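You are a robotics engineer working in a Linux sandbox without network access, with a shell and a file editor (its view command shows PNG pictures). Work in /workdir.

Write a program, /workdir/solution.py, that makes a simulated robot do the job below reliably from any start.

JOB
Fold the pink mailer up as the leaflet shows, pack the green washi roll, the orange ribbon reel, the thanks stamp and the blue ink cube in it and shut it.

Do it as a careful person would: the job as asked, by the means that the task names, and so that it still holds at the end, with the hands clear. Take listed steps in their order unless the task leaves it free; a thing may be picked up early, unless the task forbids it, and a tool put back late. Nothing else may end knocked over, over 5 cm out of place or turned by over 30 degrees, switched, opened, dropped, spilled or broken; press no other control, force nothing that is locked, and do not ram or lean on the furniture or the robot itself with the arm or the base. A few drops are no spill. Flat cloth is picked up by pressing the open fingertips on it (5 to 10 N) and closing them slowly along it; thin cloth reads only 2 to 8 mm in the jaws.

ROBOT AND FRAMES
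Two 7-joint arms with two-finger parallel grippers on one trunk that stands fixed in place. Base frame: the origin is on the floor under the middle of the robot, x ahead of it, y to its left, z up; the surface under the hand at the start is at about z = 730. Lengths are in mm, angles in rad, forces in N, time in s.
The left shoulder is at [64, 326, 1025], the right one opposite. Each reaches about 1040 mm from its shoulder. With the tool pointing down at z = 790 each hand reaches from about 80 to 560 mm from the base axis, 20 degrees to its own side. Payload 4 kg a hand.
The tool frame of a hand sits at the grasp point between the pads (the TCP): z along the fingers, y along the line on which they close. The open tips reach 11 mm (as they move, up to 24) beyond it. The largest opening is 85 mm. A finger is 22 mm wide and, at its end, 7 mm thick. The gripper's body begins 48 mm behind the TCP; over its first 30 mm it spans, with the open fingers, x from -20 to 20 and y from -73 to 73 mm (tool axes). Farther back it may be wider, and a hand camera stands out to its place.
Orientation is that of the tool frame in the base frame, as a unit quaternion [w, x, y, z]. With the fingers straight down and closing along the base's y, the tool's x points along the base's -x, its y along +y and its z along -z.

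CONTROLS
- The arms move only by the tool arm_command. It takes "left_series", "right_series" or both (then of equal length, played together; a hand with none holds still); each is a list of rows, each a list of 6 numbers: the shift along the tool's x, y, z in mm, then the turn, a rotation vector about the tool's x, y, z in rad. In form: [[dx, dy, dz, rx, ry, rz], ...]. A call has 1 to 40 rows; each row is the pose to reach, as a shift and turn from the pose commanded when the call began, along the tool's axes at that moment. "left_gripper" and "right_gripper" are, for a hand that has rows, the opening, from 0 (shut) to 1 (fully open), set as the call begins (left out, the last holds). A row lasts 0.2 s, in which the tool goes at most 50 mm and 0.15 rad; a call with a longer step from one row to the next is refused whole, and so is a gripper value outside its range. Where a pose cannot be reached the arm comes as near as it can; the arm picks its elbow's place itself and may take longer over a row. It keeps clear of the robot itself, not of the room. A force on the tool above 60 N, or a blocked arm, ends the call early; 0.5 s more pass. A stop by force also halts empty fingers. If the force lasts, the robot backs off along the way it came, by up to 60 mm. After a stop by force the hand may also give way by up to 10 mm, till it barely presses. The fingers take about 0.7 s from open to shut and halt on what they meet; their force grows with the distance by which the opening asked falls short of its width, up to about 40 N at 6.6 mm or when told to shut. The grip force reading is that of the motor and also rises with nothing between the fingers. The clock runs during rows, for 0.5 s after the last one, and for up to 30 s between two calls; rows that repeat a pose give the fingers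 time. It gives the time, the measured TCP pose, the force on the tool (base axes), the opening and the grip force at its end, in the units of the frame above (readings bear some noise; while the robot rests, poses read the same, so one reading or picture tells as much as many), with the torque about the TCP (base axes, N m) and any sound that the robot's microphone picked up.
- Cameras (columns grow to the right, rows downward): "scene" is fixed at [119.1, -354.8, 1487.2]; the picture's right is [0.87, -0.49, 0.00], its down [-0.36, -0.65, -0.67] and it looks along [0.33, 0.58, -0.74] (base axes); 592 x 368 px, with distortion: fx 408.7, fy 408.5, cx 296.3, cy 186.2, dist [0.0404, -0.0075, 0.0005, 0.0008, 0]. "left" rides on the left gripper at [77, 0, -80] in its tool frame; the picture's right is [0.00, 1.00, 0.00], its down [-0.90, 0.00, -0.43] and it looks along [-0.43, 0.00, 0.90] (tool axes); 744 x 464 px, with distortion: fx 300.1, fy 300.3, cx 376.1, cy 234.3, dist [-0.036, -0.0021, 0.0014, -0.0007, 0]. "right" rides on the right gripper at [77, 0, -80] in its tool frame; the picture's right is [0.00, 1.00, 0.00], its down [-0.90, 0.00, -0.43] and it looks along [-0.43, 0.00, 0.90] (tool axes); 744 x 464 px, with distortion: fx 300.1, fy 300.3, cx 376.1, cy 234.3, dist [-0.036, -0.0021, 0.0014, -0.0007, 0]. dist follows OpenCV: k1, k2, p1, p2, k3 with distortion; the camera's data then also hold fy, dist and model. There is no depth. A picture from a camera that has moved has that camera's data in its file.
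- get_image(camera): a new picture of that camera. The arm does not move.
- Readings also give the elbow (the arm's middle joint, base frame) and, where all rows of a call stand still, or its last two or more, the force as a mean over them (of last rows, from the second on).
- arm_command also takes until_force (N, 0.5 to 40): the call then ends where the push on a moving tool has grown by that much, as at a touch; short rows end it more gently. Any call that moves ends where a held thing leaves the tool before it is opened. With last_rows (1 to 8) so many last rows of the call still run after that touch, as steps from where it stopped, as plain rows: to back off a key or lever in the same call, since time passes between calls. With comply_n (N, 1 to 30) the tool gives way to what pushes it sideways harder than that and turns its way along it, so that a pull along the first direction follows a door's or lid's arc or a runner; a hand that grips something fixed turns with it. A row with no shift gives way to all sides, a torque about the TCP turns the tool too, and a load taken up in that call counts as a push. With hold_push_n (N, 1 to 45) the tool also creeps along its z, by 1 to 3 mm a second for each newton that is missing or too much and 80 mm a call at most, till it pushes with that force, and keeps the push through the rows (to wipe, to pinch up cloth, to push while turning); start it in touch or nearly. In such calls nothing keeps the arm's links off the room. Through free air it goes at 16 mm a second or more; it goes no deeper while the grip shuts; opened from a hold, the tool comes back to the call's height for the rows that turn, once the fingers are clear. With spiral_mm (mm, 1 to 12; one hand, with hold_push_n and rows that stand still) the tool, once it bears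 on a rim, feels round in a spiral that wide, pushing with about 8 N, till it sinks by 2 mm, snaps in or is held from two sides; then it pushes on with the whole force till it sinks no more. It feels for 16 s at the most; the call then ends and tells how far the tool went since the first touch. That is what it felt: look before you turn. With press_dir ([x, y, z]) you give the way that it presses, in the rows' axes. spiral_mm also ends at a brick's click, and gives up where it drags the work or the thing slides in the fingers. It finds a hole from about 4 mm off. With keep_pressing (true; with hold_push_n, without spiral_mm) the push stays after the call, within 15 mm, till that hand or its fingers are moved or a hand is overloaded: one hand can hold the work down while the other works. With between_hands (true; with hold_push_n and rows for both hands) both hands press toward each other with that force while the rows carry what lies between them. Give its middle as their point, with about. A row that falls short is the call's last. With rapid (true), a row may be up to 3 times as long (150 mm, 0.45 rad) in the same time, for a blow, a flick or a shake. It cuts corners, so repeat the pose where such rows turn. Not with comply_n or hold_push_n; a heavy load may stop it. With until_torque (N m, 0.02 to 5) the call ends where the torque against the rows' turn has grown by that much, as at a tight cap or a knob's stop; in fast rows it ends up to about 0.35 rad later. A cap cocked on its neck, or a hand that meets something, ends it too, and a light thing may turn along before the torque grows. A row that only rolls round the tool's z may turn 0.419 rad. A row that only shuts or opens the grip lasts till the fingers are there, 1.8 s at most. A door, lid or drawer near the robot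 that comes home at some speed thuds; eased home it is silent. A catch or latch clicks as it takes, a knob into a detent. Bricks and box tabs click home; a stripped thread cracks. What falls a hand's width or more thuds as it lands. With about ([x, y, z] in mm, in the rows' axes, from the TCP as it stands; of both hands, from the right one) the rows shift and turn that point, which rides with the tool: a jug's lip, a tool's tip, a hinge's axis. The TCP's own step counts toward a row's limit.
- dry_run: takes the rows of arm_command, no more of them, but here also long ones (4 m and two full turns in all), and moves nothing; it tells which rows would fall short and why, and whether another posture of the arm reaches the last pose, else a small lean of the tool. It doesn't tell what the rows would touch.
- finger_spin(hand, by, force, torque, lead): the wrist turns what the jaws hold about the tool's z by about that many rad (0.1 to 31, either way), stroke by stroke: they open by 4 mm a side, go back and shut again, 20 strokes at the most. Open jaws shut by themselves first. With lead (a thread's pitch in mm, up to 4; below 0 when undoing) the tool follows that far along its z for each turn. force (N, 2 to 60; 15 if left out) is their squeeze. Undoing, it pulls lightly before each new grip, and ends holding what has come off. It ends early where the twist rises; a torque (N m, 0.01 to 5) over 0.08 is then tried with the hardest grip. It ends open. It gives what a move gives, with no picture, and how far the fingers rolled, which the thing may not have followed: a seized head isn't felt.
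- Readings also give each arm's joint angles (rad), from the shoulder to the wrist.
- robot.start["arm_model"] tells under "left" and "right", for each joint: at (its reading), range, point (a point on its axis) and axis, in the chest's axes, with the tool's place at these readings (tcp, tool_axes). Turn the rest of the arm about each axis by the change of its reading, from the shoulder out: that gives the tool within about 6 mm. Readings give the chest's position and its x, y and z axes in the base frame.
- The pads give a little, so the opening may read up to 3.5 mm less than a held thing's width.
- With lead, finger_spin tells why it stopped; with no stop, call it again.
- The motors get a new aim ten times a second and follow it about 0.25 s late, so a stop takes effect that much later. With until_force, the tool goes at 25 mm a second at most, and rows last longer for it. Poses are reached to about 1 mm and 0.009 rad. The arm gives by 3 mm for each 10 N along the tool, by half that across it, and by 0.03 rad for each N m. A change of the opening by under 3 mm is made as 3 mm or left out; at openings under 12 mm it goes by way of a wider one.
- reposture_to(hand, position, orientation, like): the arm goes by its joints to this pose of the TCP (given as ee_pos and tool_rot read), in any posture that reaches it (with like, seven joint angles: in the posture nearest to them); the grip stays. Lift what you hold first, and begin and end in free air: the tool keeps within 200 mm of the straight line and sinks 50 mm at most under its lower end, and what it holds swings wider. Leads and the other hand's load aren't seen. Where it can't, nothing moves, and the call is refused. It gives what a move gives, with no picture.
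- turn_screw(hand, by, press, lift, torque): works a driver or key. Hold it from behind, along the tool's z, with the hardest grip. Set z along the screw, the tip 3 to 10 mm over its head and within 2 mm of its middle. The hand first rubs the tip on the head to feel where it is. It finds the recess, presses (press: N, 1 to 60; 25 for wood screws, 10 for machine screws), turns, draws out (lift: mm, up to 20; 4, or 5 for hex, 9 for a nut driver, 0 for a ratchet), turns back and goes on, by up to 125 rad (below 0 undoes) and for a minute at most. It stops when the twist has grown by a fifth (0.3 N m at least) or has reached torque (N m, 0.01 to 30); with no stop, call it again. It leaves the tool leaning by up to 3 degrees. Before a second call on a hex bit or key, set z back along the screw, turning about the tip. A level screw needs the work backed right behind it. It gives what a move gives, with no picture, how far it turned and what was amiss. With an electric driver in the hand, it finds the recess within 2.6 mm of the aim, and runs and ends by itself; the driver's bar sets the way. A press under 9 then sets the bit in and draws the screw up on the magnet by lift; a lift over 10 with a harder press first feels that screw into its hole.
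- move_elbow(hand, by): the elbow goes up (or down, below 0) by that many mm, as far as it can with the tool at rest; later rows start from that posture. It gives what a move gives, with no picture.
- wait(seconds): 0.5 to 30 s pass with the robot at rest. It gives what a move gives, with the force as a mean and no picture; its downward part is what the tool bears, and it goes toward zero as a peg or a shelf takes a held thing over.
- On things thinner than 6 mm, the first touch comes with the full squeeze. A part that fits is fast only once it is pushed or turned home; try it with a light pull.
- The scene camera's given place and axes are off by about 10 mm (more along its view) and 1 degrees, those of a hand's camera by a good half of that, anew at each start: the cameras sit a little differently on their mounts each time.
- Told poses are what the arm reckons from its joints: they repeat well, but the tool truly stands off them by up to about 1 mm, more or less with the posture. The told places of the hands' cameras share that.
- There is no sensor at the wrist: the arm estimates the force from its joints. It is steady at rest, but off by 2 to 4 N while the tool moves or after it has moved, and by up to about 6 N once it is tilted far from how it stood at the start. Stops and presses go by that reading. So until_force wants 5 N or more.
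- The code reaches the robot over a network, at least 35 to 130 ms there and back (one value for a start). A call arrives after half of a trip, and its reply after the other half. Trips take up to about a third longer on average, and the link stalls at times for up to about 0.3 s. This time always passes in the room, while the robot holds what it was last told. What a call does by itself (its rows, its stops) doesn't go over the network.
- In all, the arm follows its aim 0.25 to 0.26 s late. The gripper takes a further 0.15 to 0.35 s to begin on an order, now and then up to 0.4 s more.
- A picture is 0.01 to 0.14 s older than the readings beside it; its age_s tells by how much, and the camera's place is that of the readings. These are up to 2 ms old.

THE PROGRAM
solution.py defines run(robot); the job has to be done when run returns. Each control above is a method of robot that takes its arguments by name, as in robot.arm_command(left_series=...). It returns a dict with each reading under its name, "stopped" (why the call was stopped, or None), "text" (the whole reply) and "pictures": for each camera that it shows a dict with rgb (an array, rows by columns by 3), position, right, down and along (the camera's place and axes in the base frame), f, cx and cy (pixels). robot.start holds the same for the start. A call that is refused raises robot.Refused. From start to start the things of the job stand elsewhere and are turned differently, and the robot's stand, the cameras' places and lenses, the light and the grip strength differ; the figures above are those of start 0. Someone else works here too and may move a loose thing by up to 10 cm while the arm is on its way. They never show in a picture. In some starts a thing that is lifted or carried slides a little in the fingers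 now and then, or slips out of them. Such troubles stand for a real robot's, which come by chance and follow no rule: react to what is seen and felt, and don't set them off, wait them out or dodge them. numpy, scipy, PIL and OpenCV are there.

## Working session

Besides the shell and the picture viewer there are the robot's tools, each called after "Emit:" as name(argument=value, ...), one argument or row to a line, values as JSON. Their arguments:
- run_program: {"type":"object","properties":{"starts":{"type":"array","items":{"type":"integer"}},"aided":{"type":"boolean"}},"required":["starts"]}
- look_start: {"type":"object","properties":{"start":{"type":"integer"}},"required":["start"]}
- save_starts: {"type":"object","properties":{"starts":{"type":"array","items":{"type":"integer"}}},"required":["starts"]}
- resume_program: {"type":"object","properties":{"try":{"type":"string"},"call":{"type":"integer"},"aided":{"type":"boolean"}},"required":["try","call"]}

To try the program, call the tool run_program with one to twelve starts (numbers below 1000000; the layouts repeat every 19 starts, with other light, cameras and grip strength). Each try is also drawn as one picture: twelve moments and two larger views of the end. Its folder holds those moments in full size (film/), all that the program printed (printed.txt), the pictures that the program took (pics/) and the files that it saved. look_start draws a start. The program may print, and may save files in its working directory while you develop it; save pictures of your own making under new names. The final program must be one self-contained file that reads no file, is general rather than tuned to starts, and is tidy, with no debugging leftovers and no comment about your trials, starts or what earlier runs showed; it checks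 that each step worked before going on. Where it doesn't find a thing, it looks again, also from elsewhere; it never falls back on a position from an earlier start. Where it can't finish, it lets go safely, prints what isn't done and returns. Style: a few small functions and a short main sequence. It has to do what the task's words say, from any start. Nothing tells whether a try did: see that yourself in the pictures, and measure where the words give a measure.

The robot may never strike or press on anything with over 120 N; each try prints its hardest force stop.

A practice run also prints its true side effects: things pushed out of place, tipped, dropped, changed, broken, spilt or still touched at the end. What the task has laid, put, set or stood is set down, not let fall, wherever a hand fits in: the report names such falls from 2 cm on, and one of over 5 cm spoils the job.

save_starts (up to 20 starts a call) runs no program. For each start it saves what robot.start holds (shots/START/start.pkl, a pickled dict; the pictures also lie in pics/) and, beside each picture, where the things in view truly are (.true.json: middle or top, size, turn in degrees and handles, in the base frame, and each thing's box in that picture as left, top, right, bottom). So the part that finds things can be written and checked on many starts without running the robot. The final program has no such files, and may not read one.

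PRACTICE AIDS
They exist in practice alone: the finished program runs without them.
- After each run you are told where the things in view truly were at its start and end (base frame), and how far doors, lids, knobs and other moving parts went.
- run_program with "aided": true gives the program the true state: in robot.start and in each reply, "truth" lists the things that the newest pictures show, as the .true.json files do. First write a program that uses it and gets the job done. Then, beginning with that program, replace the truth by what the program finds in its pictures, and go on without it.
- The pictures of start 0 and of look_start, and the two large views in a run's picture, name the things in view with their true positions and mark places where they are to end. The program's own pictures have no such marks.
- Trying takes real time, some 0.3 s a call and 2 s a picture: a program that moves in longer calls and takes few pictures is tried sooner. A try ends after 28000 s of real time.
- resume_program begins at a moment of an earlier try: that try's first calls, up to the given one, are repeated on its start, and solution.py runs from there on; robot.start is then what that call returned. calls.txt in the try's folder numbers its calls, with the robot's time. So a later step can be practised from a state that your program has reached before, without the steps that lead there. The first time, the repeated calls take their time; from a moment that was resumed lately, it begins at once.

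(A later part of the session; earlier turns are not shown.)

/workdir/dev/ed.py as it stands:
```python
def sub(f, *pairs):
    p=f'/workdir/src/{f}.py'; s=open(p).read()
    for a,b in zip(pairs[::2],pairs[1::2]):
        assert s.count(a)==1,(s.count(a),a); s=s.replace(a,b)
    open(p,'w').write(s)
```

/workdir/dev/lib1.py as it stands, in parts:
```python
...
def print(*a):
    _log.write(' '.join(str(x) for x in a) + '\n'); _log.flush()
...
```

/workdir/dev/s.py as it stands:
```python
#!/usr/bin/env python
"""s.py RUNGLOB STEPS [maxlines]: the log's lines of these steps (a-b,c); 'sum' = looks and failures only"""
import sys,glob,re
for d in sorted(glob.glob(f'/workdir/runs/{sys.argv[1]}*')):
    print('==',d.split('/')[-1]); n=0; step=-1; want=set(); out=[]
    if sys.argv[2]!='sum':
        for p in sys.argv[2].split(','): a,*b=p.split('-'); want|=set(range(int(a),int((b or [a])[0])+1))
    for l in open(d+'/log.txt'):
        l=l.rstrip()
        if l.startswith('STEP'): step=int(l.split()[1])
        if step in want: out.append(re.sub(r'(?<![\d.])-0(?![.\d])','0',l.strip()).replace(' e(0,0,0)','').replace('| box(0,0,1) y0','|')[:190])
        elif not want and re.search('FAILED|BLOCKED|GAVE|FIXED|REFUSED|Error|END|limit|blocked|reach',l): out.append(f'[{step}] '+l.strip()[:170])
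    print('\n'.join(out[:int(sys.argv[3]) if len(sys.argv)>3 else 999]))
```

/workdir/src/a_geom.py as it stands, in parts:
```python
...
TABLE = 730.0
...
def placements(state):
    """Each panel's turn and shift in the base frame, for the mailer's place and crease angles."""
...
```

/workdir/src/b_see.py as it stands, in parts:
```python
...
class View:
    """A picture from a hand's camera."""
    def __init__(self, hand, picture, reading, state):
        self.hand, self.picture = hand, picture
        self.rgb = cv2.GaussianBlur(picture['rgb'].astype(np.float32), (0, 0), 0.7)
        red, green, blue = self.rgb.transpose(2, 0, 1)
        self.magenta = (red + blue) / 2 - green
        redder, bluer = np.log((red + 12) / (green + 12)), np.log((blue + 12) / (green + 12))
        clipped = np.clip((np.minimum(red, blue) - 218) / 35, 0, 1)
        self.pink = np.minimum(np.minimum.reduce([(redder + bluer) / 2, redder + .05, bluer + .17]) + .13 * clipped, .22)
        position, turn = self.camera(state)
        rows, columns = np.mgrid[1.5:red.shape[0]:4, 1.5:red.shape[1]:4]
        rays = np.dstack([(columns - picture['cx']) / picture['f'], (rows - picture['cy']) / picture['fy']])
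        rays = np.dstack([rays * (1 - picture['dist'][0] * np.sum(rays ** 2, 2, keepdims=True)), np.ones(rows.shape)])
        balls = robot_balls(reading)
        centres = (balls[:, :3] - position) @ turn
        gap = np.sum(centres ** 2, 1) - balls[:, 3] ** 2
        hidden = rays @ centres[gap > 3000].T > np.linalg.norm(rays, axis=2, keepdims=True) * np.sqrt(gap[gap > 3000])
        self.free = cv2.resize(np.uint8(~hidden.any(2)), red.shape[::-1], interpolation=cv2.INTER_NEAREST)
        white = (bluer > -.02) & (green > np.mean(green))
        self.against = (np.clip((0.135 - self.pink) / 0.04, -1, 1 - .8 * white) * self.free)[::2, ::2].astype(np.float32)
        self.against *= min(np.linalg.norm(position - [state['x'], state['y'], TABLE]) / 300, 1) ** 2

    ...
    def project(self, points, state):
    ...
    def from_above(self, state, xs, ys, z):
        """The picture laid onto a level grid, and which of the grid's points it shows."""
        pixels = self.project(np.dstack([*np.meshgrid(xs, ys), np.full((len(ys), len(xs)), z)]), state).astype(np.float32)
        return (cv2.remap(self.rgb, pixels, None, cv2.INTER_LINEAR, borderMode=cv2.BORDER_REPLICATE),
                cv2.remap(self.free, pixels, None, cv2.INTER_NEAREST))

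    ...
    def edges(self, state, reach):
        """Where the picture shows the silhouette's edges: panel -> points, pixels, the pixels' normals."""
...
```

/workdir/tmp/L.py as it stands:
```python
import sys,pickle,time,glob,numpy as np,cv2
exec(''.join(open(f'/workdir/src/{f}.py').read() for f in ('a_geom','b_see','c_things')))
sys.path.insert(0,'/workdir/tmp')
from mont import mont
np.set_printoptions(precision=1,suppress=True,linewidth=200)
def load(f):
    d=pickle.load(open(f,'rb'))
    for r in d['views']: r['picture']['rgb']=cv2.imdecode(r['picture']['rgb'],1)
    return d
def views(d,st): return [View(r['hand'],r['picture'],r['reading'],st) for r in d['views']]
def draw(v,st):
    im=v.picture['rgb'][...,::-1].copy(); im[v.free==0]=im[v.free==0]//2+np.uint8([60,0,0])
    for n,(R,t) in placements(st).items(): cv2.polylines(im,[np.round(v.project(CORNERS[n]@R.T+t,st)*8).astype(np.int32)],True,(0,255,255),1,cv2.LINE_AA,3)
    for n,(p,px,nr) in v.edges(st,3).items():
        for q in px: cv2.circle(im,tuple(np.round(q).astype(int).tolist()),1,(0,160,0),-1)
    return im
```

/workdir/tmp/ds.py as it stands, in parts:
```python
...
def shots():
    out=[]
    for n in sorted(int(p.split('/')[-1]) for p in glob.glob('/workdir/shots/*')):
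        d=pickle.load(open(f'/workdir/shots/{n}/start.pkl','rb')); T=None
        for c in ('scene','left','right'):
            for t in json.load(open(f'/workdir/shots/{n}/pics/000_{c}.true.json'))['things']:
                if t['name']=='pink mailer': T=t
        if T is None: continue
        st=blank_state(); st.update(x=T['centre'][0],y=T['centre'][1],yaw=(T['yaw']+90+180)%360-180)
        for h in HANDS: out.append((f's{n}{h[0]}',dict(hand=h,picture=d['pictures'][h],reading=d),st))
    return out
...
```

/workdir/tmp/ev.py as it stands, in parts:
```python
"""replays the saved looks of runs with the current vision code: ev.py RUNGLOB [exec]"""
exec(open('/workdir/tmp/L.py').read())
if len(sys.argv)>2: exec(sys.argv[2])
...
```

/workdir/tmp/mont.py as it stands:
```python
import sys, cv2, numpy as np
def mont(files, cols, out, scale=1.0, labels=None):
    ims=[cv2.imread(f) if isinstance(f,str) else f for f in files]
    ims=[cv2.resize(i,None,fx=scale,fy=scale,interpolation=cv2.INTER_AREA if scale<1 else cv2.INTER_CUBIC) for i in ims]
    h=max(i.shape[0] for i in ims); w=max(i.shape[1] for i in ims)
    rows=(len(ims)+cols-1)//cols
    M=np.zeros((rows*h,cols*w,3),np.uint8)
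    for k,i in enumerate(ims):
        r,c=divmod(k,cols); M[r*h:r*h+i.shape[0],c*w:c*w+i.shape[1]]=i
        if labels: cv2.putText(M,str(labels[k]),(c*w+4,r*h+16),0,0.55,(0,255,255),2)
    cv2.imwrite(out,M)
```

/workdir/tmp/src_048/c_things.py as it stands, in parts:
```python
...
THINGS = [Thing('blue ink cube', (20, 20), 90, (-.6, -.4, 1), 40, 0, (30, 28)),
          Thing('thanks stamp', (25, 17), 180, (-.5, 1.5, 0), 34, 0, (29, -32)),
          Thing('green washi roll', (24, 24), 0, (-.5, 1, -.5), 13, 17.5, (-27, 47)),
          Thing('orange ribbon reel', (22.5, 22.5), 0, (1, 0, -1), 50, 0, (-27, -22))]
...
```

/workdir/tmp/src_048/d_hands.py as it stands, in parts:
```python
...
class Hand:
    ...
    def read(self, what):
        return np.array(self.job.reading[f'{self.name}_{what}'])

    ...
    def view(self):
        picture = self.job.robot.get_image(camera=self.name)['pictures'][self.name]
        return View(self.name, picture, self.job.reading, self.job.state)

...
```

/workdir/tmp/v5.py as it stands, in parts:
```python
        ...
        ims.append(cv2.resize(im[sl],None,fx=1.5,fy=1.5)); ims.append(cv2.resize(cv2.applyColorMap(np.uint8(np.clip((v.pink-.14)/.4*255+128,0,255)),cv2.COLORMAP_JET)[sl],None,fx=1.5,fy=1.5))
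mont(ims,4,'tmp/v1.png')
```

```bash
cd /workdir && dev/s.py 048_start14 11-12 40 | cut -c1-170 | grep -v "^16[1-8]"; dev/s.py 048_start4 15-19 | cut -c1-170
```

```text
== 048_start14
STEP 11 bend the right wall try 1 t=249 real=633
135 t251 r(2,-13,97;182) e(-3,-5,-13) F(-1,1,1) | box(-1,-1,1) y0
136 t253 r(-36,-169,191;178) e(-1,0,1) F(-3,-1,1) | box(-1,-1,1) y0
137 t256 l(4,14,130;182) e(-1,0,0) F(1,1,0) | box(-1,-1,1) y0
138 t257 l(4,14,10;182) e(-1,0,0) F(-1,1,1) | box(-1,-1,1) y0
139 t259 l(4,14,5;182) e(-1,0,-5) F(-3,1,26) | box(-1,-1,1) y0
LOOK 141 n=[24, 153] at(413.8,309.3,1.6)  err(0.8,0.3,-0.4)
142 t261 r(0,-244,111;182) e(0,0,1) F(-1,0,1) | box(-1,0,1) y0
143 t264 r(1,-229,3;182) e(1,-1,7) F(-3,-6,11) | box(-1,0,1) y0
144 t265 r(2,-221,3;181) e(2,8,7) F(-4,-5,12) | box(-1,0,1) y0
145 t269 r(-1,-140,26;182) e(-1,77,-20) F(-1,-1,1) | box(-1,0,1) y0
146 t272 r(0,-82,4;182) e(0,97,-61) F(-2,-2,1) | box(-1,0,1) y0
147 t276 r(6,-60,3;182) e(6,79,-54) F(-6,-39,21) | box(2,8,1) y0
148 t280 r(-46,-172,184;177) e(-11,-2,-6) F(-2,2,2) | box(1,5,1) y0 B=58 Lo=18
LOOK 150 n=[30, 148] at(415.4,315.4,1.8) Ri=0 err(0.4,1.4,-0.2)
FAILED bend the right wall
STEP 11 bend the right wall try 2 t=280 real=712
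151 t283 r(0,-244,111;182) e(0,0,1) F(-1,0,0) | box(0,-1,1) y0
152 t286 r(1,-236,0;182) e(1,-7,4) F(-6,-14,10) | box(0,-1,1) y0
153 t287 r(1,-236,0;182) e(1,-7,4) F(-4,-12,10) | box(0,-1,1) y0
154 t291 r(1,-214,48;182) e(1,3,2) F(-2,-8,7) | box(0,-1,1) y0 Rt=13 Ri=36
155 t294 r(1,-165,58;182) e(1,13,-7) F(-1,-2,6) | box(0,-1,1) y0 Rt=9 Ri=93
156 t298 r(0,-131,27;182) e(0,8,-30) F(-2,-1,2) | box(0,-1,1) y0 RFe=74 RBe=74 Ri=145
157 t300 r(-35,-170,191;177) e(0,-1,1) F(-2,0,1) | box(1,-1,1) y0 RFe=70 RBe=68
LOOK 159 n=[13, 135] at(415.2,313.0,2.0) Ri=169 err(-0.8,-1.0,0.0) Rt-9 Ri+25
STEP 12 lift the right wall try 1 t=300 real=769
160 t303 r(-22,-127,121;179) e(-22,4,112) F(-1,0,-1) w43 | box(1,1,1) y0 Ri=73  !! right hand out of reach, approached as far as the arm can: row 7 (row 7: the arm would 
BLOCKED out of reach
169 t311 l(-6,31,39;182) e(-2,1,-2) F(0,1,1) | box(-1,0,1) y0
170 t311 r(-21,-126,121;179) F(-2,0,-1) w58 | box(-1,0,1) y0
171 t313 r(-35,-169,190;178) e(1,0,0) F(-3,1,2) w58 | box(-1,0,1) y0
172 t315 l(-6,31,110;182) e(1,0,0) F(2,2,-1) | box(-1,0,1) y0
== 048_start4
STEP 15 bring the box near try 1 t=354 real=920
184 t355 r(-54,-185,37;180) e(0,0,1) F(-1,2,2) w10 | box(-27,-90,1) y0
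185 t356 l(-3,261,190;182) e(1,0,0) F(-1,0,2) w22 | box(-1,1,2) y0
186 t357 l(-30,170,189;182) e(0,0,-1) F(0,3,0) w22 | box(-1,1,2) y0
LOOK 188 n=[215, 50] at(464.0,203.6,-0.1)  err(-0.0,2.6,-0.1)
189 t360 r(-26,-98,37;180) e(1,0,0) F(0,3,-2) w30 | box(0,-4,1) y0 Rt=88
190 t363 r(-28,-170,189;178) e(1,0,-1) F(-2,0,-1) w30 | box(0,-4,1) y0
LOOK 192 n=[209, 257] at(463.6,202.3,-0.3)  err(-0.4,2.3,-0.3)
STEP 16 pack the blue ink cube try 1 t=363 real=945
193 t365 r(-60,-352,270;180) e(2,0,0) F(0,3,-1) w85 | box(0,-2,1) y0
FIND 194 blue ink cube [601.4 -43.2  78.7] err -3,2,0
195 t368 r(141,-245,109;169) e(2,0,-1) F(0,1,-3) w64 | box(0,-2,1) y0
FIND 196 blue ink cube [604.4 -44.   79.4] err 0,1,0
197 t370 r(144,-246,36;170) e(2,-1,0) F(0,2,0) w64 | box(0,-2,1) y0
198 t372 r(144,-246,6;170) e(1,0,-2) F(0,1,-1) w64 | box(0,-2,1) y0
199 t374 r(144,-246,8;170) e(1,0,-1) F(0,1,0) w40 | box(0,-2,1) y0
200 t375 r(144,-246,99;170) e(1,-1,-1) F(-1,1,-4) w40 | box(0,-2,1) y0 cube(142,-246,104;-100,t0)
201 t378 r(-30,29,98;180) e(0,1,-2) F(0,0,-1) w40 | box(0,-2,1) y0 cube(-32,29,104;-90,t0)
202 t380 r(24,28,26;180) e(0,0,-2) F(-1,1,-2) w40 | box(0,-2,1) y0 cube(22,28,31;-90,t0)
203 t382 r(31,28,7;180) e(-1,0,5) F(-1,0,-1) w40 | box(0,-2,1) y0 cube(29,29,12;-90,t0)  !! stopped in row 7 (right hand): the force on the tool changed by as much as was
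204 t383 r(31,27,7;180) e(0,-1,0) F(-1,1,-2) w49 | box(0,-2,1) y0
205 t385 r(2,27,92;180) e(-1,-1,0) F(0,1,-1) w49 | box(0,-2,1) y0
206 t386 r(-61,-30,130;180) e(-1,0,0) F(-1,1,0) w85 | box(0,-2,1) y0
FIND 207 blue ink cube [491.1 229.1  93. ] err -2,-1,3
208 t388 r(-46,-190,105;180) e(-1,0,0) F(0,0,-3) w85 | box(0,-2,1) y0
STEP 17 pack the thanks stamp try 1 t=388 real=986
209 t390 r(-63,-353,270;180) e(-1,-1,0) F(0,0,-1) w85 | box(0,-2,1) y0
FIND 210 thanks stamp [ 495.3 -118.6   91.8] err -1,2,1
211 t394 r(32,-321,110;91) e(-1,0,0) F(-1,1,-2) w58 | box(0,-2,1) y0
FIND 212 thanks stamp [ 496.6 -123.6   91. ] err 1,-3,0
213 t396 r(34,-327,36;91) e(0,-1,0) F(-1,1,-1) w58 | box(0,-2,1) y0
214 t398 r(34,-327,9;91) e(-1,-1,0) F(-1,1,0) w58 | box(0,-2,1) y0
215 t400 r(34,-327,9;91) e(-1,0,0) F(-1,1,0) w34 | box(0,-2,1) y0
216 t402 r(34,-326,100;91) e(-1,0,0) F(0,1,-3) w34 | box(0,-2,1) y0 stamp(34,-323,105;-89,t0)
217 t406 r(-31,-32,100;179) e(-1,0,0) F(-2,1,-1) w34 | box(0,-2,1) y0 stamp(-33,-31,105;-1,t0)
218 t407 r(22,-32,29;179) F(0,0,-1) w34 | box(0,-2,1) y0 stamp(20,-31,34;-1,t0)
219 t410 r(29,-33,7;179) e(-2,-1,5) F(-1,0,-1) w34 | box(0,-2,1) y0 stamp(26,-32,13;-1,t0)  !! stopped in row 7 (right hand): the force on the tool changed by as much as 
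220 t411 r(29,-33,7;179) F(-1,0,-1) w43 | box(0,-2,1) y0
221 t412 r(1,-32,94;180) e(-1,0,0) F(-1,-1,-2) w43 | box(0,-2,1) y0
222 t414 r(-61,-31,130;180) e(-1,-1,0) F(0,2,-2) w85 | box(0,-2,1) y0
FIND 223 thanks stamp [488.6 171.2  -0.5] err 0,1,1
224 t416 r(-45,-191,105;180) e(0,-1,0) F(0,1,-1) w85 | box(0,-2,1) y0
STEP 18 pack the green washi roll try 1 t=416 real=1026
225 t418 r(-61,-354,269;180) e(1,-1,-1) F(1,3,0) w85 | box(0,-2,1) y0
FIND 226 green washi roll [503.1 -34.2  -4.4] err -1,1,0
227 t421 r(42,-255,111;180) e(1,-1,1) F(1,1,-2) w24 | box(0,-2,1) y0
FIND 228 green washi roll [505.1 -34.7  -5.5] err 1,0,0
229 t422 r(44,-255,37;180) e(1,0,1) F(-1,1,-1) w24 | box(0,-2,1) y0
230 t424 r(44,-254,10;180) e(1,0,0) F(0,0,-1) w24 | box(0,-2,1) y0
231 t426 r(43,-254,10;180) e(1,0,0) F(0,0,-1) w11 | box(0,-2,1) y0 roll(44,-236,13;79,t1)
232 t428 r(43,-255,100;180) F(-1,2,-1) w11 | box(0,-2,1) y0 roll(44,-236,104;79,t1)
233 t430 r(-31,30,100;180) e(-1,0,0) F(0,2,-1) w11 | box(0,-2,1) y0 roll(-30,49,104;79,t0)
234 t432 r(-28,29,32;180) e(-1,-1,1) F(0,1,-1) w11 | box(0,-2,1) y0 roll(-28,47,35;79,t1)
235 t434 r(-28,29,9;180) e(-1,0,6) F(-1,0,2) w11 | box(0,-2,1) y0 roll(-27,48,12;79,t1)  !! stopped in row 7 (right hand): the force on the tool changed by as much as was
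236 t436 r(-28,29,9;180) F(-1,0,2) w20 | box(0,-2,1) y0
237 t438 r(-27,30,98;180) e(0,1,-1) F(0,0,-1) w20 | box(0,-2,1) y0
238 t439 r(-60,-29,129;179) e(0,1,-1) F(0,1,-1) w85 | box(0,-2,1) y0
FIND 239 green washi roll [436.8 249.4   3. ] err 0,-1,0
240 t441 r(-46,-189,105;180) e(-1,1,0) F(-1,3,-1) w85 | box(0,-2,1) y0
STEP 19 pack the orange ribbon reel try 1 t=441 real=1065
241 t443 r(-64,-352,270;180) e(-2,1,0) F(-2,2,-1) w85 | box(0,-2,1) y0
FIND 242 orange ribbon reel [ 593.2 -128.9    3.2] err -3,1,0
243 t446 r(129,-331,111;180) e(-2,-1,1) F(-2,2,0) w74 | box(0,-2,1) y0
FIND 244 orange ribbon reel [ 595.4 -129.5    2.5] err -1,0,0
245 t448 r(132,-332,37;180) e(-1,-1,1) F(-3,2,-2) w74 | box(0,-2,1) y0
246 t449 r(131,-332,7;180) e(-2,-1,1) F(-1,2,0) w74 | box(0,-2,1) y0
247 t451 r(131,-332,7;180) e(-3,-1,1) F(-1,2,0) w50 | box(0,-2,1) y0
248 t453 r(132,-332,100;180) e(-2,-1,0) F(0,2,-1) w50 | box(0,-2,1) y0 reel(135,-332,105;-116,t0)
249 t456 r(-30,-22,99;179) e(0,0,-1) F(0,3,1) w50 | box(0,-2,1) y0 reel(-27,-21,105;-116,t0)
250 t458 r(-27,-22,27;179) F(0,2,0) w50 | box(0,-2,1) y0 reel(-24,-21,33;-116,t0)
251 t460 r(-27,-22,6;179) e(0,0,7) F(1,2,1) w50 | box(0,-2,1) y0 reel(-24,-21,12;-116,t0)  !! stopped in row 7 (right hand): the force on the tool changed by as much as w
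252 t462 r(-27,-22,6;179) F(1,2,0) w60 | box(0,-2,1) y0
253 t463 r(-27,-22,96;180) e(0,0,1) F(-1,2,-1) w60 | box(0,-2,1) y0
254 t464 r(-60,-31,130;180) e(0,-1,0) F(1,2,-2) w85 | box(0,-2,1) y0
FIND 255 orange ribbon reel [438.6 181.4   3.2] err 0,0,0
256 t466 r(-46,-190,104;180) e(-1,0,-1) F(2,2,0) w85 | box(0,-2,1) y0
```

```bash
cd /workdir && dev/s.py 048_start4 20-23 | cut -c1-150; dev/s.py 048_start14 23 | cut -c1-150
```

```text
== 048_start4
STEP 20 fold the left wing try 1 t=466 real=1100
257 t468 r(-28,-94,37;180) e(0,1,1) F(-1,1,-2) w34 | box(0,-2,1) y0
258 t470 r(-28,-95,35;180) e(0,0,-1) F(-1,0,-2) w10 | box(1,1,2) y0 Ri=93 stamp(27,-30,12;-1,t0)
259 t474 l(110,131,96;90) F(-1,1,0) w44 | box(1,1,2) y0
260 t477 l(46,96,96;89) e(1,1,0) F(0,2,-1) w44 | box(0,0,3) y0 t1 Lw=84 cube(28,29,14;-89,t1) stamp(26,-31,14;0,t1) roll(-28,49,15;79,t1)
261 t478 l(47,77,96;89) e(0,1,0) F(-1,3,0) w44 | box(1,0,3) y0 t1 Lw=114
262 t479 l(50,57,97;89) F(-3,2,-1) w40 | box(1,0,2) y-1 lid=5 Lw=138 cube(30,29,12;-90,t0) roll(-26,49,12;79,t0)
263 t480 l(52,57,98;89) F(-3,0,-1) w31 | box(1,1,2) y-1 Lt=85 Lw=144 stamp(27,-30,12;-1,t0) reel(-23,-19,12;-116,t0)
264 t482 l(56,58,98;89) e(0,1,0) F(-2,0,0) w20 | box(0,1,2) y0 lid=3 Lw=156
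265 t483 l(62,58,98;89) F(-1,1,-1) w9 | box(1,1,2) y0 Lw=172
266 t484 l(64,58,99;89) e(0,0,1) F(-3,1,-1) w8 | box(1,1,2) y0 lid=0
267 t486 l(58,58,98;89) e(-1,1,0) F(-1,3,-1) w20 | box(2,0,2) y-1 lid=3 Lw=155
268 t487 l(47,57,97;89) e(0,1,0) F(-1,0,1) w44 | box(1,1,2) y0 lid=5 Lw=134
269 t488 l(30,50,91;89) F(-1,0,1) w78 | box(0,1,2) y0 Lw=96
270 t492 l(-31,171,190;182) e(0,1,0) F(1,1,-1) w78 | box(1,1,1) y0 B=91
LOOK 272 n=[226, 46] at(464.1,205.4,-0.0) Lw=100 err(-0.9,2.4,-0.0) Lw+5
STEP 21 fold the tuck flap try 1 t=492 real=1175
273 t496 l(-27,95,35;180) e(1,0,-1) F(0,2,2) w34 | box(1,-2,2) y0
274 t497 l(-28,95,36;180) F(2,0,1) w10 | box(1,-2,2) y0 Li=96
275 t499 r(-29,-97,35;180) e(0,1,-1) F(1,2,0) w30 | box(1,-1,1) y0 Rt=86 cube(29,28,12;-90,t0) roll(-27,48,12;79,t0)
276 t501 r(-31,-170,190;178) e(-1,0,0) F(-1,-1,-2) w30 | box(1,-1,2) y-1
277 t510 r(24,-129,255;-87) e(-2,0,0) F(-1,0,-1) w52 | box(0,-1,2) y-1
278 t511 r(44,-48,214;-85) e(-1,0,0) F(-1,-1,1) w52 | box(1,-1,1) y-1
279 t513 r(45,-47,214;-86) e(0,1,0) F(-1,0,0) w3 | box(1,-1,2) y0
280 t521 r(25,-48,202;-51) e(-1,0,0) F(-1,-1,-3) w3 | box(1,-2,2) y0 lid=6 tuck=54
281 t523 r(25,-48,201;-51) e(-1,0,0) F(-1,-1,-2) w34 | box(1,-1,2) y0 tuck=50
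282 t527 r(-61,-171,230;-110) e(-1,-1,0) F(0,2,-2) w34 | box(1,-1,2) y-1
LOOK 284 n=[51, 241] at(462.9,205.1,-0.6) tuck=45 lid=8 err(-2.1,1.1,0.4) tuck-5
STEP 22 fold the right wing try 1 t=527 real=1285
285 t531 r(107,-131,97;-91) F(1,2,-2) w44 | box(1,-2,2) y0
286 t533 r(42,-96,96;-91) e(0,-1,0) F(3,-1,-1) w44 | box(1,-1,3) y0 t1 Rw=85 stamp(25,-32,15;-1,t1) reel(-25,-21,14;-117,t1)
287 t534 r(43,-76,97;-91) e(-1,0,0) F(0,-3,-1) w44 | box(1,-1,3) y0 t1 Rw=114
288 t536 r(46,-56,97;-90) e(-1,0,1) F(-2,-2,-1) w40 | box(2,-1,2) y1 lid=3 Lt=83 Rw=134 stamp(27,-32,12;-1,t0) reel(-23,-21,12;-116,t0)
289 t537 r(49,-58,98;-91) e(0,0,1) F(0,0,0) w32 | box(0,-2,2) y0 lid=1 Rw=142 stamp(25,-33,12;-1,t0)
290 t538 r(53,-58,99;-90) e(-1,0,1) F(2,2,-1) w19 | box(0,-2,1) y0 lid=4 Rw=157 cube(29,26,12;-91,t0) reel(-25,-22,12;-117,t0)
291 t540 r(59,-58,99;-91) e(0,0,1) F(2,1,1) w9 | box(0,-2,2) y0 Rw=172  !! stopped in row 3 (right hand): the held thing left the tool; cmd=meas
292 t541 r(59,-58,98;-90) F(1,-1,0) w9 | box(0,-1,1) y0
293 t542 r(61,-58,98;-91) F(2,0,3) w8 | box(0,-1,1) y0 lid=0
294 t544 r(55,-57,97;-91) e(-1,0,-1) F(-1,0,-1) w20 | box(1,-2,2) y0 lid=3 Rw=156
295 t545 r(44,-56,96;-91) F(-2,0,0) w44 | box(1,-2,2) y0 Rw=130
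296 t546 r(26,-49,90;-91) e(0,0,-1) F(0,1,0) w78 | box(0,-2,2) y0 lid=6 Li=98 Rw=98
297 t548 r(-60,-170,230;-111) F(0,1,-2) w78 | box(0,-2,2) y0
LOOK 299 n=[57, 278] at(461.8,203.1,-1.1) Rw=101 err(-1.2,0.1,-0.1)
STEP 23 shut the lid try 1 t=548 real=1354
300 t551 l(-27,97,36;179) F(0,0,0) w30 | box(1,0,1) y0
301 t553 l(-34,170,190;182) e(-1,0,0) F(0,1,0) w30 | box(1,0,1) y0
302 t560 l(71,7,29;-10) e(-1,0,0) F(0,-1,0) w60 | box(-2,0,1) y0 cube(27,29,12;-90,t0) stamp(24,-30,12;-1,t0) roll(-30,49,12;78,t0) reel(-26,-20,12;-1
303 t563 r(37,11,224;-91) e(0,1,-1) F(-1,2,-1) w37 | box(-2,0,1) y0
304 t565 r(35,10,163;-101) e(-1,0,2) F(-3,0,6) w38 | box(-2,0,1) y0 lid=8 tuck=120 Rw=94
305 t569 r(-34,10,87;-80) F(-2,-2,1) w38 | box(-1,-1,1) y1 lid=68 tuck=124 stamp(25,-32,12;-1,t0) reel(-25,-22,12;-117,t0)
306 t572 r(-57,11,86;-88) e(0,1,0) F(2,1,1) w37 | box(-14,0,1) y0 lid=76 tuck=100 cube(16,29,12;-90,t0) stamp(12,-32,12;-1,t0) roll(-42,51,12;78,t0) r
307 t572 r(-57,10,87;-88) e(-1,0,1) F(2,2,0) w37 | box(-14,0,1) y0
308 t574 r(-56,10,66;-88) e(2,0,4) F(0,2,6) w37 | box(-11,-1,1) y0 lid=90 tuck=90 Lt=82 cube(19,29,12;-90,t0) stamp(15,-34,12;-1,t0) roll(-40,50,12;78
309 t577 r(-59,-171,229;-111) e(1,-1,-1) F(1,2,-2) w36 | box(-11,-1,1) y0
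310 t584 l(-33,170,190;183) F(0,1,0) w60 | box(-11,-1,1) y0
LOOK 312 n=[252, 212] at(445.2,204.4,-1.1) lid=84 tuck=90 Lw=94 Rw=97 err(-5.8,2.4,-0.1) lid-6 FIXED-POSE
END t=584 real=1414
== 048_start14
STEP 23 shut the lid try 1 t=637 real=1509
366 t640 l(-27,94,36;179) F(1,0,0) w30 | box(2,0,1) y0 Lt=82
367 t642 l(-34,169,190;183) e(-1,0,0) F(2,2,1) w30 | box(2,0,1) y0
368 t649 l(72,7,30;-10) e(0,-1,0) F(1,2,0) w60 | box(0,0,1) y1 cube(29,29,12;0,t0) stamp(28,-32,12;-1,t0) roll(-29,47,12;-164,t0) reel(-28,-22,12;-2,t
369 t652 r(48,10,227;-92) F(-2,3,2) w38 | box(0,0,1) y1
370 t654 r(42,10,165;-102) e(-1,0,3) F(-3,1,6) w38 | box(0,0,2) y1 lid=5 tuck=118
371 t658 r(-35,10,88;-80) e(-2,0,1) F(-6,0,5) w37 | box(1,0,1) y1 lid=70 tuck=122
372 t660 r(-54,9,87;-87) e(2,0,2) F(0,0,4) w37 | box(-10,-2,1) y1 lid=75 tuck=101 cube(19,29,12;0,t0) stamp(18,-34,12;-1,t0) roll(-40,48,12;-164,t0) r
373 t660 r(-56,10,86;-88) F(-2,1,3) w36 | box(-11,-1,1) y1 lid=77
374 t662 r(-57,11,67;-88) e(0,1,5) F(-1,1,10) w36 | box(-11,-1,1) y1 lid=89 tuck=90
375 t664 r(-61,-169,229;-111) e(-1,1,-1) F(-2,1,2) w36 | box(-11,-1,1) y1
376 t671 l(-34,169,190;183) F(1,2,1) w60 | box(-11,-1,1) y1
LOOK 378 n=[231, 272] at(452.5,204.8,-0.1) lid=86 tuck=89 Lw=95 Rw=98 err(-2.5,0.8,-0.1)
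END t=671 real=1561
```

```bash
cd /workdir && for r in 047_start0 047_start9 048_start0 048_start4 048_start7 048_start14; do dev/s.py $r 1,9,11 | grep -A2 -E "r\([^)]*,(110|111|112|113|114|115);|l\([^)]*,(110|111|112);18" | grep -E "^[0-9]+ t[0-9]+ [lr]\([^)]*,-?[0-9];" | cut -c1-62 | paste - - ; done
```

```text
21 t42 r(-132,-30,0;117) e(-7,0,4) F(-13,-1,12) | box(0,1,1) y	22 t44 r(-131,-30,0;117) e(-6,0,4) F(-17,-1,13) | box(1,0,1) y
86 t173 l(0,235,0;182) e(0,7,4) F(0,8,9) | box(2,0,1) y0	87 t175 l(0,235,0;182) e(0,6,4) F(0,13,8) | box(2,0,1) y0
109 t217 r(-1,-235,0;181) e(-1,-6,4) F(-6,-10,13) | box(0,-1,1	110 t218 r(-1,-235,0;181) e(-1,-6,4) F(-6,-12,13) | box(0,-1,1
21 t55 r(-131,-31,0;71) e(-6,-1,4) F(-10,-1,11) | box(1,0,1) y	22 t56 r(-130,-31,0;71) e(-5,-1,4) F(-16,-1,14) | box(2,-1,1) 
86 t190 l(1,235,1;182) e(1,7,5) F(-2,9,7) | box(0,-1,1) y0	87 t192 l(1,235,1;182) e(1,7,5) F(-1,10,7) | box(0,-1,1) y0
109 t237 r(1,-236,1;181) e(1,-8,5) F(-3,-12,12) | box(-1,-2,1)	110 t238 r(1,-236,1;181) e(1,-8,5) F(-2,-12,12) | box(-1,-2,1)
21 t41 r(-132,-29,3;117) e(-7,1,4) F(-14,-2,12) | box(0,1,1) y	22 t43 r(-132,-29,3;117) e(-6,1,4) F(-17,-2,13) | box(1,1,1) y
86 t166 l(1,235,0;181) e(1,6,4) F(-3,8,9) | box(2,0,1) y0	87 t168 l(1,234,0;181) e(1,6,4) F(-2,11,8) | box(2,0,1) y0
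109 t209 r(2,-235,0;181) e(2,-7,4) F(-3,-12,13) | box(0,-1,1) 	110 t210 r(2,-235,0;181) e(2,-6,4) F(-3,-12,13) | box(0,-1,1) 
21 t43 r(-133,-30,3;79) e(-8,0,4) F(-12,0,6) | box(-1,2,1) y-1	22 t45 r(-131,-30,3;79) e(-6,0,4) F(-16,0,6) | box(2,1,1) y-1
21 t42 r(-132,-29,4;101) e(-7,1,5) F(-10,-3,12) | box(0,1,1) y	22 t43 r(-132,-29,4;101) e(-7,1,5) F(-17,-3,13) | box(1,0,1) y
86 t165 l(1,236,0;181) e(1,7,4) F(-1,14,9) | box(0,2,1) y0	87 t167 l(1,236,0;181) e(1,7,4) F(-2,11,10) | box(0,2,1) y0
109 t206 r(1,-235,1;181) e(1,-6,5) F(-3,-14,13) | box(0,-1,1) 	110 t208 r(1,-235,1;181) e(1,-7,5) F(-2,-12,13) | box(0,-1,1) 
55 t97 r(-132,-30,0;99) e(-6,0,2) F(-10,-2,5) | box(1,2,1) y0	56 t99 r(-128,-30,0;100) e(-3,0,1) F(-15,-3,6) | box(4,1,1) y0
143 t264 r(1,-229,3;182) e(1,-1,7) F(-3,-6,11) | box(-1,0,1) y	144 t265 r(2,-221,3;181) e(2,8,7) F(-4,-5,12) | box(-1,0,1) y0
152 t286 r(1,-236,0;182) e(1,-7,4) F(-6,-14,10) | box(0,-1,1) 	153 t287 r(1,-236,0;182) e(1,-7,4) F(-4,-12,10) | box(0,-1,1) 
```

```bash
cd /workdir && cat > tmp/t1.py <<'E'
import sys; sys.argv=sys.argv[:1]+['x']+sys.argv[1:]
exec(open('/workdir/tmp/ds.py').read())
def scoremap(thing, view, state, middle, reach):
    xs, ys = (np.arange(c - r - 36, c + r + 36, 2.0) for c, r in zip(middle, np.broadcast_to(reach, 2)))
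    rgb, shown = view.from_above(state, xs, ys, TABLE + 21.5)
    mark = np.log(rgb + 12) @ thing.colour
    x, y = np.mgrid[-34:35:2, -34:35:2][::-1]; S=[]
    for yaw in np.arange(0, thing.repeat or 1, 10):
        depth, side = thing.depth(x, y, yaw)
        mean=lambda values, where: cv2.filter2D(values, -1, np.float32(where) / where.sum())
        S.append(np.min([mean(mark, (side == k) & (depth > 1) & (depth < 7)) - mean(mark, (side == k) & (depth < -1) & (depth > -7)) for k in range(4)], 0) * (mean(np.float32(shown), depth > -4) > .9))
    S=np.max(S,0); S[:17]=S[-17:]=0; S[:,:17]=S[:,-17:]=0
    return xs,ys,S,shown,rgb
cases=[]
for name,r,st in shots():
    n=name[1:-1]; T={}
    for c in ('scene','left','right'):
        for t in json.load(open(f'shots/{n}/pics/000_{c}.true.json'))['things']: T[t['name']]=t
    cases.append((name,r,st,T))
for f in sorted(glob.glob('runs/048*/look_*.pkl')):
    d=load(f)
    if d['kind']=='thing' and np.ndim(d['reach']): cases.append((f[14:-4].replace('/look',''),d['views'][-1],d['after'],d['things']))
R={t.name:[] for t in THINGS}; crops={t.name:[] for t in THINGS}
for name,r,st,T in cases:
    if name[0]=='s' and name[-1]=='l': continue
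    v=View(r['hand'],r['picture'],r['reading'],st); p=r['picture']['position']
    for th in THINGS:
        if th.name not in T: continue
        c=T[th.name]['centre']; xs,ys,S,shown,rgb=scoremap(th,v,st,(p[0]+90,p[1]),(210,260)); d=np.hypot(*np.meshgrid(xs-c[0],ys-c[1]))
        vis=(d<30).sum()>600 and shown[d<30].all()
        i,j=np.unravel_index(np.argmax(S*(d>25)),S.shape)
        R[th.name].append((name,S[d<12].max() if vis else np.nan,S[i,j])); crops[th.name].append((S[i,j],rgb[i-17:i+17,j-17:j+17,::-1].astype(np.uint8)))
ims=[]
for k,r in R.items():
    a=np.array([x[1] for x in r]); b=np.array([x[2] for x in r])
    print(k,'true',np.sort(a[a==a])[:6].round(2).tolist(),np.nanmedian(a).round(2),(a==a).sum(),'false',np.sort(b)[::-1][:8].round(2).tolist(),np.median(b).round(2))
    ims+=[c for s,c in sorted(crops[k],key=lambda x:-x[0])[:12]]
mont(ims,12,'tmp/v1.png',2.5)
E
time python tmp/t1.py
```

```text
blue ink cube true [0.24, 0.29, 0.31, 0.33, 0.34, 0.36] 0.59 40 false [0.25, 0.15000000596046448, 0.12999999523162842, 0.12999999523162842, 0.12999999523162842, 0.11999999731779099, 0.11999999731779099, 0.11999999731779099] 0.11
thanks stamp true [0.31, 0.37, 0.38, 0.4, 0.4, 0.4] 0.53 46 false [0.47999998927116394, 0.4699999988079071, 0.46000000834465027, 0.46000000834465027, 0.4399999976158142, 0.4399999976158142, 0.4300000071525574, 0.41999998688697815] 0.32
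green washi roll true [0.06, 0.19, 0.2, 0.21, 0.21, 0.21] 0.26 39 false [0.05999999865889549, 0.05000000074505806, 0.05000000074505806, 0.05000000074505806, 0.03999999910593033, 0.03999999910593033, 0.03999999910593033, 0.03999999910593033] 0.03
orange ribbon reel true [0.01, 0.23, 0.25, 0.26, 0.29, 0.33] 0.37 54 false [0.23999999463558197, 0.23999999463558197, 0.23999999463558197, 0.23000000417232513, 0.2199999988079071, 0.1899999976158142, 0.1899999976158142, 0.1899999976158142] 0.09
real	1m45.931s
user	1m44.230s
sys	0m1.759s
```

View /workdir/tmp/v1.png

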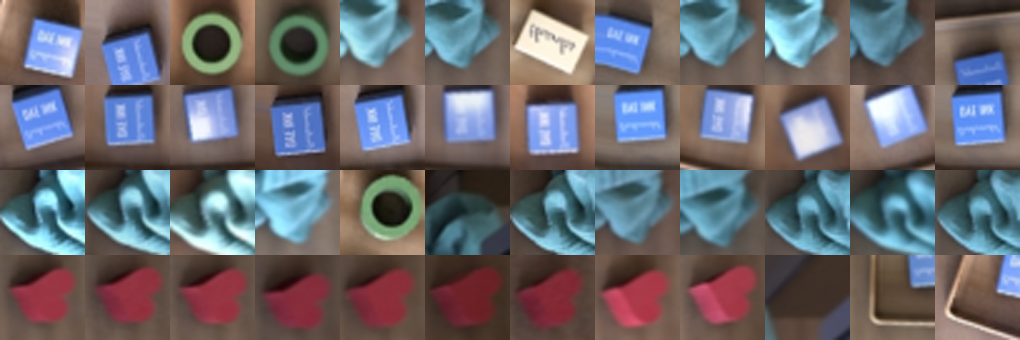

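```bash
cd /workdir && python - <<'E'
import sys; sys.path.insert(0,'dev')
from ed import sub
sub('c_things','''the colour that marks it, how''','''two colour contrasts that mark it, how''',
"def __init__(self, name, half, repeat, colour, grip, offset, slot):","def __init__(self, name, half, repeat, colours, grip, offset, slot):",
"self.name, self.half, self.repeat, self.colour = name, np.array(half, float), repeat, np.float32(colour)","self.name, self.half, self.repeat, self.colours = name, np.array(half, float), repeat, np.float32(colours)",
"90, (-.6, -.4, 1), 40,","90, [(-.45, -.3, .75), (0, -1, 1)], 40,",
"180, (-.5, 1.5, 0), 34,","180, [(-.4, 1.2, 0), (1.6, 0, -.3)], 34,",
"0, (-.5, 1, -.5), 13,","0, [(-.5, 1, -.5), (-1, 1, 0)], 13,",
"0, (1, 0, -1), 50,","0, [(1, 0, -1), (.5, 1, -1)], 50,",
"mark = np.log(rgb + 12) @ thing.colour","mark = np.log(rgb + 12) @ thing.colours.T",
"for k in range(4)], 0) * (mean","for k in range(4)], (0, 3)) * (mean",
"np.gradient(rgb @ thing.colour)","np.gradient(rgb @ thing.colours[0])")
E
sed -i 's/@ thing.colour$/@ thing.colours.T/; s/for k in range(4)\], 0) \*/for k in range(4)], (0,3)) */; s/np.array(\[x\[2\] for x in r\])/np.array([x[2] for x in r],float)/' tmp/t1.py; time python tmp/t1.py
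```

```text
blue ink cube true [0.15, 0.15, 0.19, 0.2, 0.2, 0.22] 0.38 40 false [0.17, 0.1, 0.09, 0.09, 0.08, 0.08, 0.07, 0.07] 0.06
thanks stamp true [0.25, 0.29, 0.31, 0.32, 0.32, 0.32] 0.42 46 false [0.31, 0.29, 0.29, 0.29, 0.29, 0.28, 0.28, 0.28] 0.21
green washi roll true [0.06, 0.19, 0.2, 0.21, 0.21, 0.21] 0.26 39 false [0.06, 0.05, 0.05, 0.05, 0.04, 0.04, 0.04, 0.04] 0.03
orange ribbon reel true [-0.01, 0.23, 0.25, 0.26, 0.27, 0.29] 0.36 54 false [0.11, 0.08, 0.08, 0.08, 0.07, 0.06, 0.06, 0.06] 0.04
real	3m13.088s
user	3m10.020s
sys	0m3.108s
```

View /workdir/tmp/v1.png

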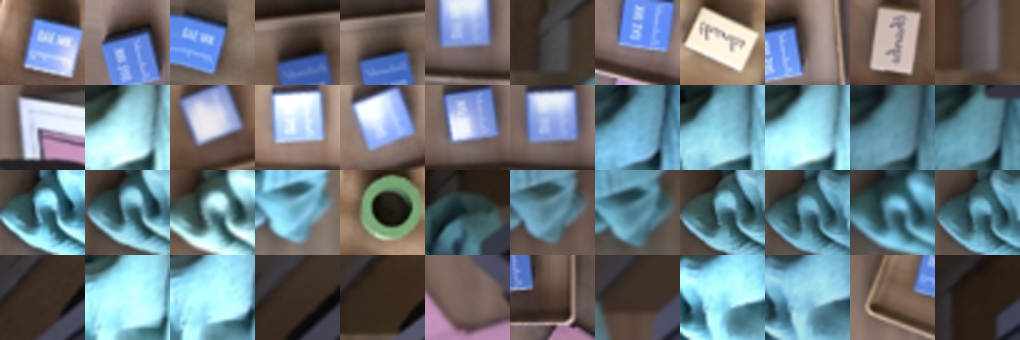

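```bash
cd /workdir && python - <<'E'
import sys; sys.path.insert(0,'dev')
from ed import sub
sub('c_things','''two colour contrasts that mark it, how it is gripped and where it goes.''','''its contrast to the ground, its hue, how it is gripped and where it goes.''',
"def __init__(self, name, half, repeat, colours, grip, offset, slot):","def __init__(self, name, half, repeat, colour, hue, grip, offset, slot):",
"self.name, self.half, self.repeat, self.colours = name, np.array(half, float), repeat, np.float32(colours)","self.name, self.half, self.repeat, self.colour, self.hue = name, np.array(half, float), repeat, np.float32(colour), np.float32(hue)",
"[(-.45, -.3, .75), (0, -1, 1)]","(-.45, -.3, .75), (-1, 0, 1)",
"[(-.4, 1.2, 0), (1.6, 0, -.3)]","(-.3, .9, 0), (1, 0, -1)",
"[(-.5, 1, -.5), (-1, 1, 0)]","(-.6, 1.2, -.6), (0, 1, -1)",
"[(1, 0, -1), (.5, 1, -1)]","(1, 0, -1), (0, 1, -1)",
"mark = np.log(rgb + 12) @ thing.colours.T","mark, hue = np.log(rgb + 12) @ thing.colour, np.log(rgb + 12) @ thing.hue",
"for k in range(4)], (0, 3)) * (mean(np.float32(shown), depth > -4) > .9)","for k in range(4)], 0)\n        score *= (mean(np.float32(shown), depth > -4) > .9) & (mean(hue, (depth > 1) & (depth < 7)) > 0)",
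"np.gradient(rgb @ thing.colours[0])","np.gradient(rgb @ thing.colour)")
E
sed -i 's/@ thing.colours.T$/@ thing.colour; hue=np.log(rgb + 12) @ thing.hue/; s/for k in range(4)\], (0,3)) \*/for k in range(4)], 0) * (mean(hue,(depth>1)\&(depth<7))>0) */' tmp/t1.py; time python tmp/t1.py
```

```text
blue ink cube true [0.18, 0.22, 0.23, 0.25, 0.26, 0.27] 0.44 40 false [0.19, 0.11, 0.1, 0.09, 0.09, 0.09, 0.09, 0.09] 0.08
thanks stamp true [0.18, 0.22, 0.23, 0.24, 0.24, 0.24] 0.32 46 false [0.22, 0.19, 0.18, 0.17, 0.17, 0.16, 0.16, 0.16] 0.12
green washi roll true [0.07, 0.22, 0.24, 0.25, 0.25, 0.25] 0.31 39 false [0.05, 0.05, 0.05, 0.04, 0.04, 0.04, 0.04, 0.04] 0.02
orange ribbon reel true [0.01, 0.23, 0.25, 0.26, 0.29, 0.33] 0.37 54 false [0.16, 0.16, 0.14, 0.13, 0.13, 0.13, 0.12, 0.11] 0.08
real	1m48.998s
user	1m46.511s
sys	0m2.132s
```

```bash
cd /workdir && python - <<'E'
import sys; sys.path.insert(0,'dev')
from ed import sub
sub('c_things',"(-.3, .9, 0), (1, 0, -1)","(-.23, .69, 0), (1, 0, -1)","(1, 0, -1), (0, 1, -1), 50","(.75, 0, -.75), (0, 1, -1), 50")
E
cat > tmp/v6.py <<'E'
exec(open('/workdir/tmp/L.py').read())
ims=[]
for f,i in (('runs/048_start14/look_230.pkl',0),('runs/048_start7/look_185.pkl',0),('runs/048_start7/look_296.pkl',1)):
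    d=load(f); st={**d['after'],**{k:v for k,v in d['truth'].items() if k in d['after']}}; v=views(d,st)[i]
    im=cv2.resize(v.picture['rgb'][...,::-1],None,fx=2,fy=2,interpolation=cv2.INTER_CUBIC); P=placements(st); F=v.edges(st,5); s=''
    for n,(R,t) in P.items():
        p,px,nr=F[n]
        if len(p)<1: continue
        at=v.project(p@R.T+t,st); m=np.sum((at-px)*nr,1)
        if len(p)>5: s+=f' {n}:{len(p)}:{np.median(m):.1f}'
        for a,b in zip(at,px): cv2.circle(im,tuple(np.round(a*2+.5).astype(int).tolist()),1,(0,255,255),-1); cv2.circle(im,tuple(np.round(b*2+.5).astype(int).tolist()),1,(0,130,0),-1)
    print(s); c=(v.project(np.array([st['x']+25,st['y'],790.]),st)*2).astype(int); ims.append(im[max(c[1]-330,0):max(c[1]-330,0)+660,max(c[0]-270,0):max(c[0]-270,0)+540])
mont(ims,3,'tmp/v1.png')
E
python tmp/v6.py
```

```text
 base:40:-0.5 front:49:1.2 back:11:-1.9 tuck:33:-1.2 left_back_ear:10:-0.3 left_outer:25:0.1 left_inner:13:-0.6 left_wing:11:0.9 right_outer:28:-2.0 right_top:15:-0.7 right_wing:30:0.4
 base:64:-1.9 front:49:0.2 tuck:32:-1.8 left_back_ear:15:-4.9 left_outer:38:-1.2 left_wing:6:0.0 right_front_ear:11:-2.3 right_outer:28:-1.6 right_top:16:0.2 right_wing:31:-0.0
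 base:64:-0.7 front:47:0.7 lid:18:-2.7 tuck:17:-0.5 left_front_ear:10:-1.5 left_outer:21:-0.9 left_top:11:0.5 left_wing:27:0.7 right_back_ear:15:-3.7 right_outer:45:-0.7 right_wing:17:-1.2
```

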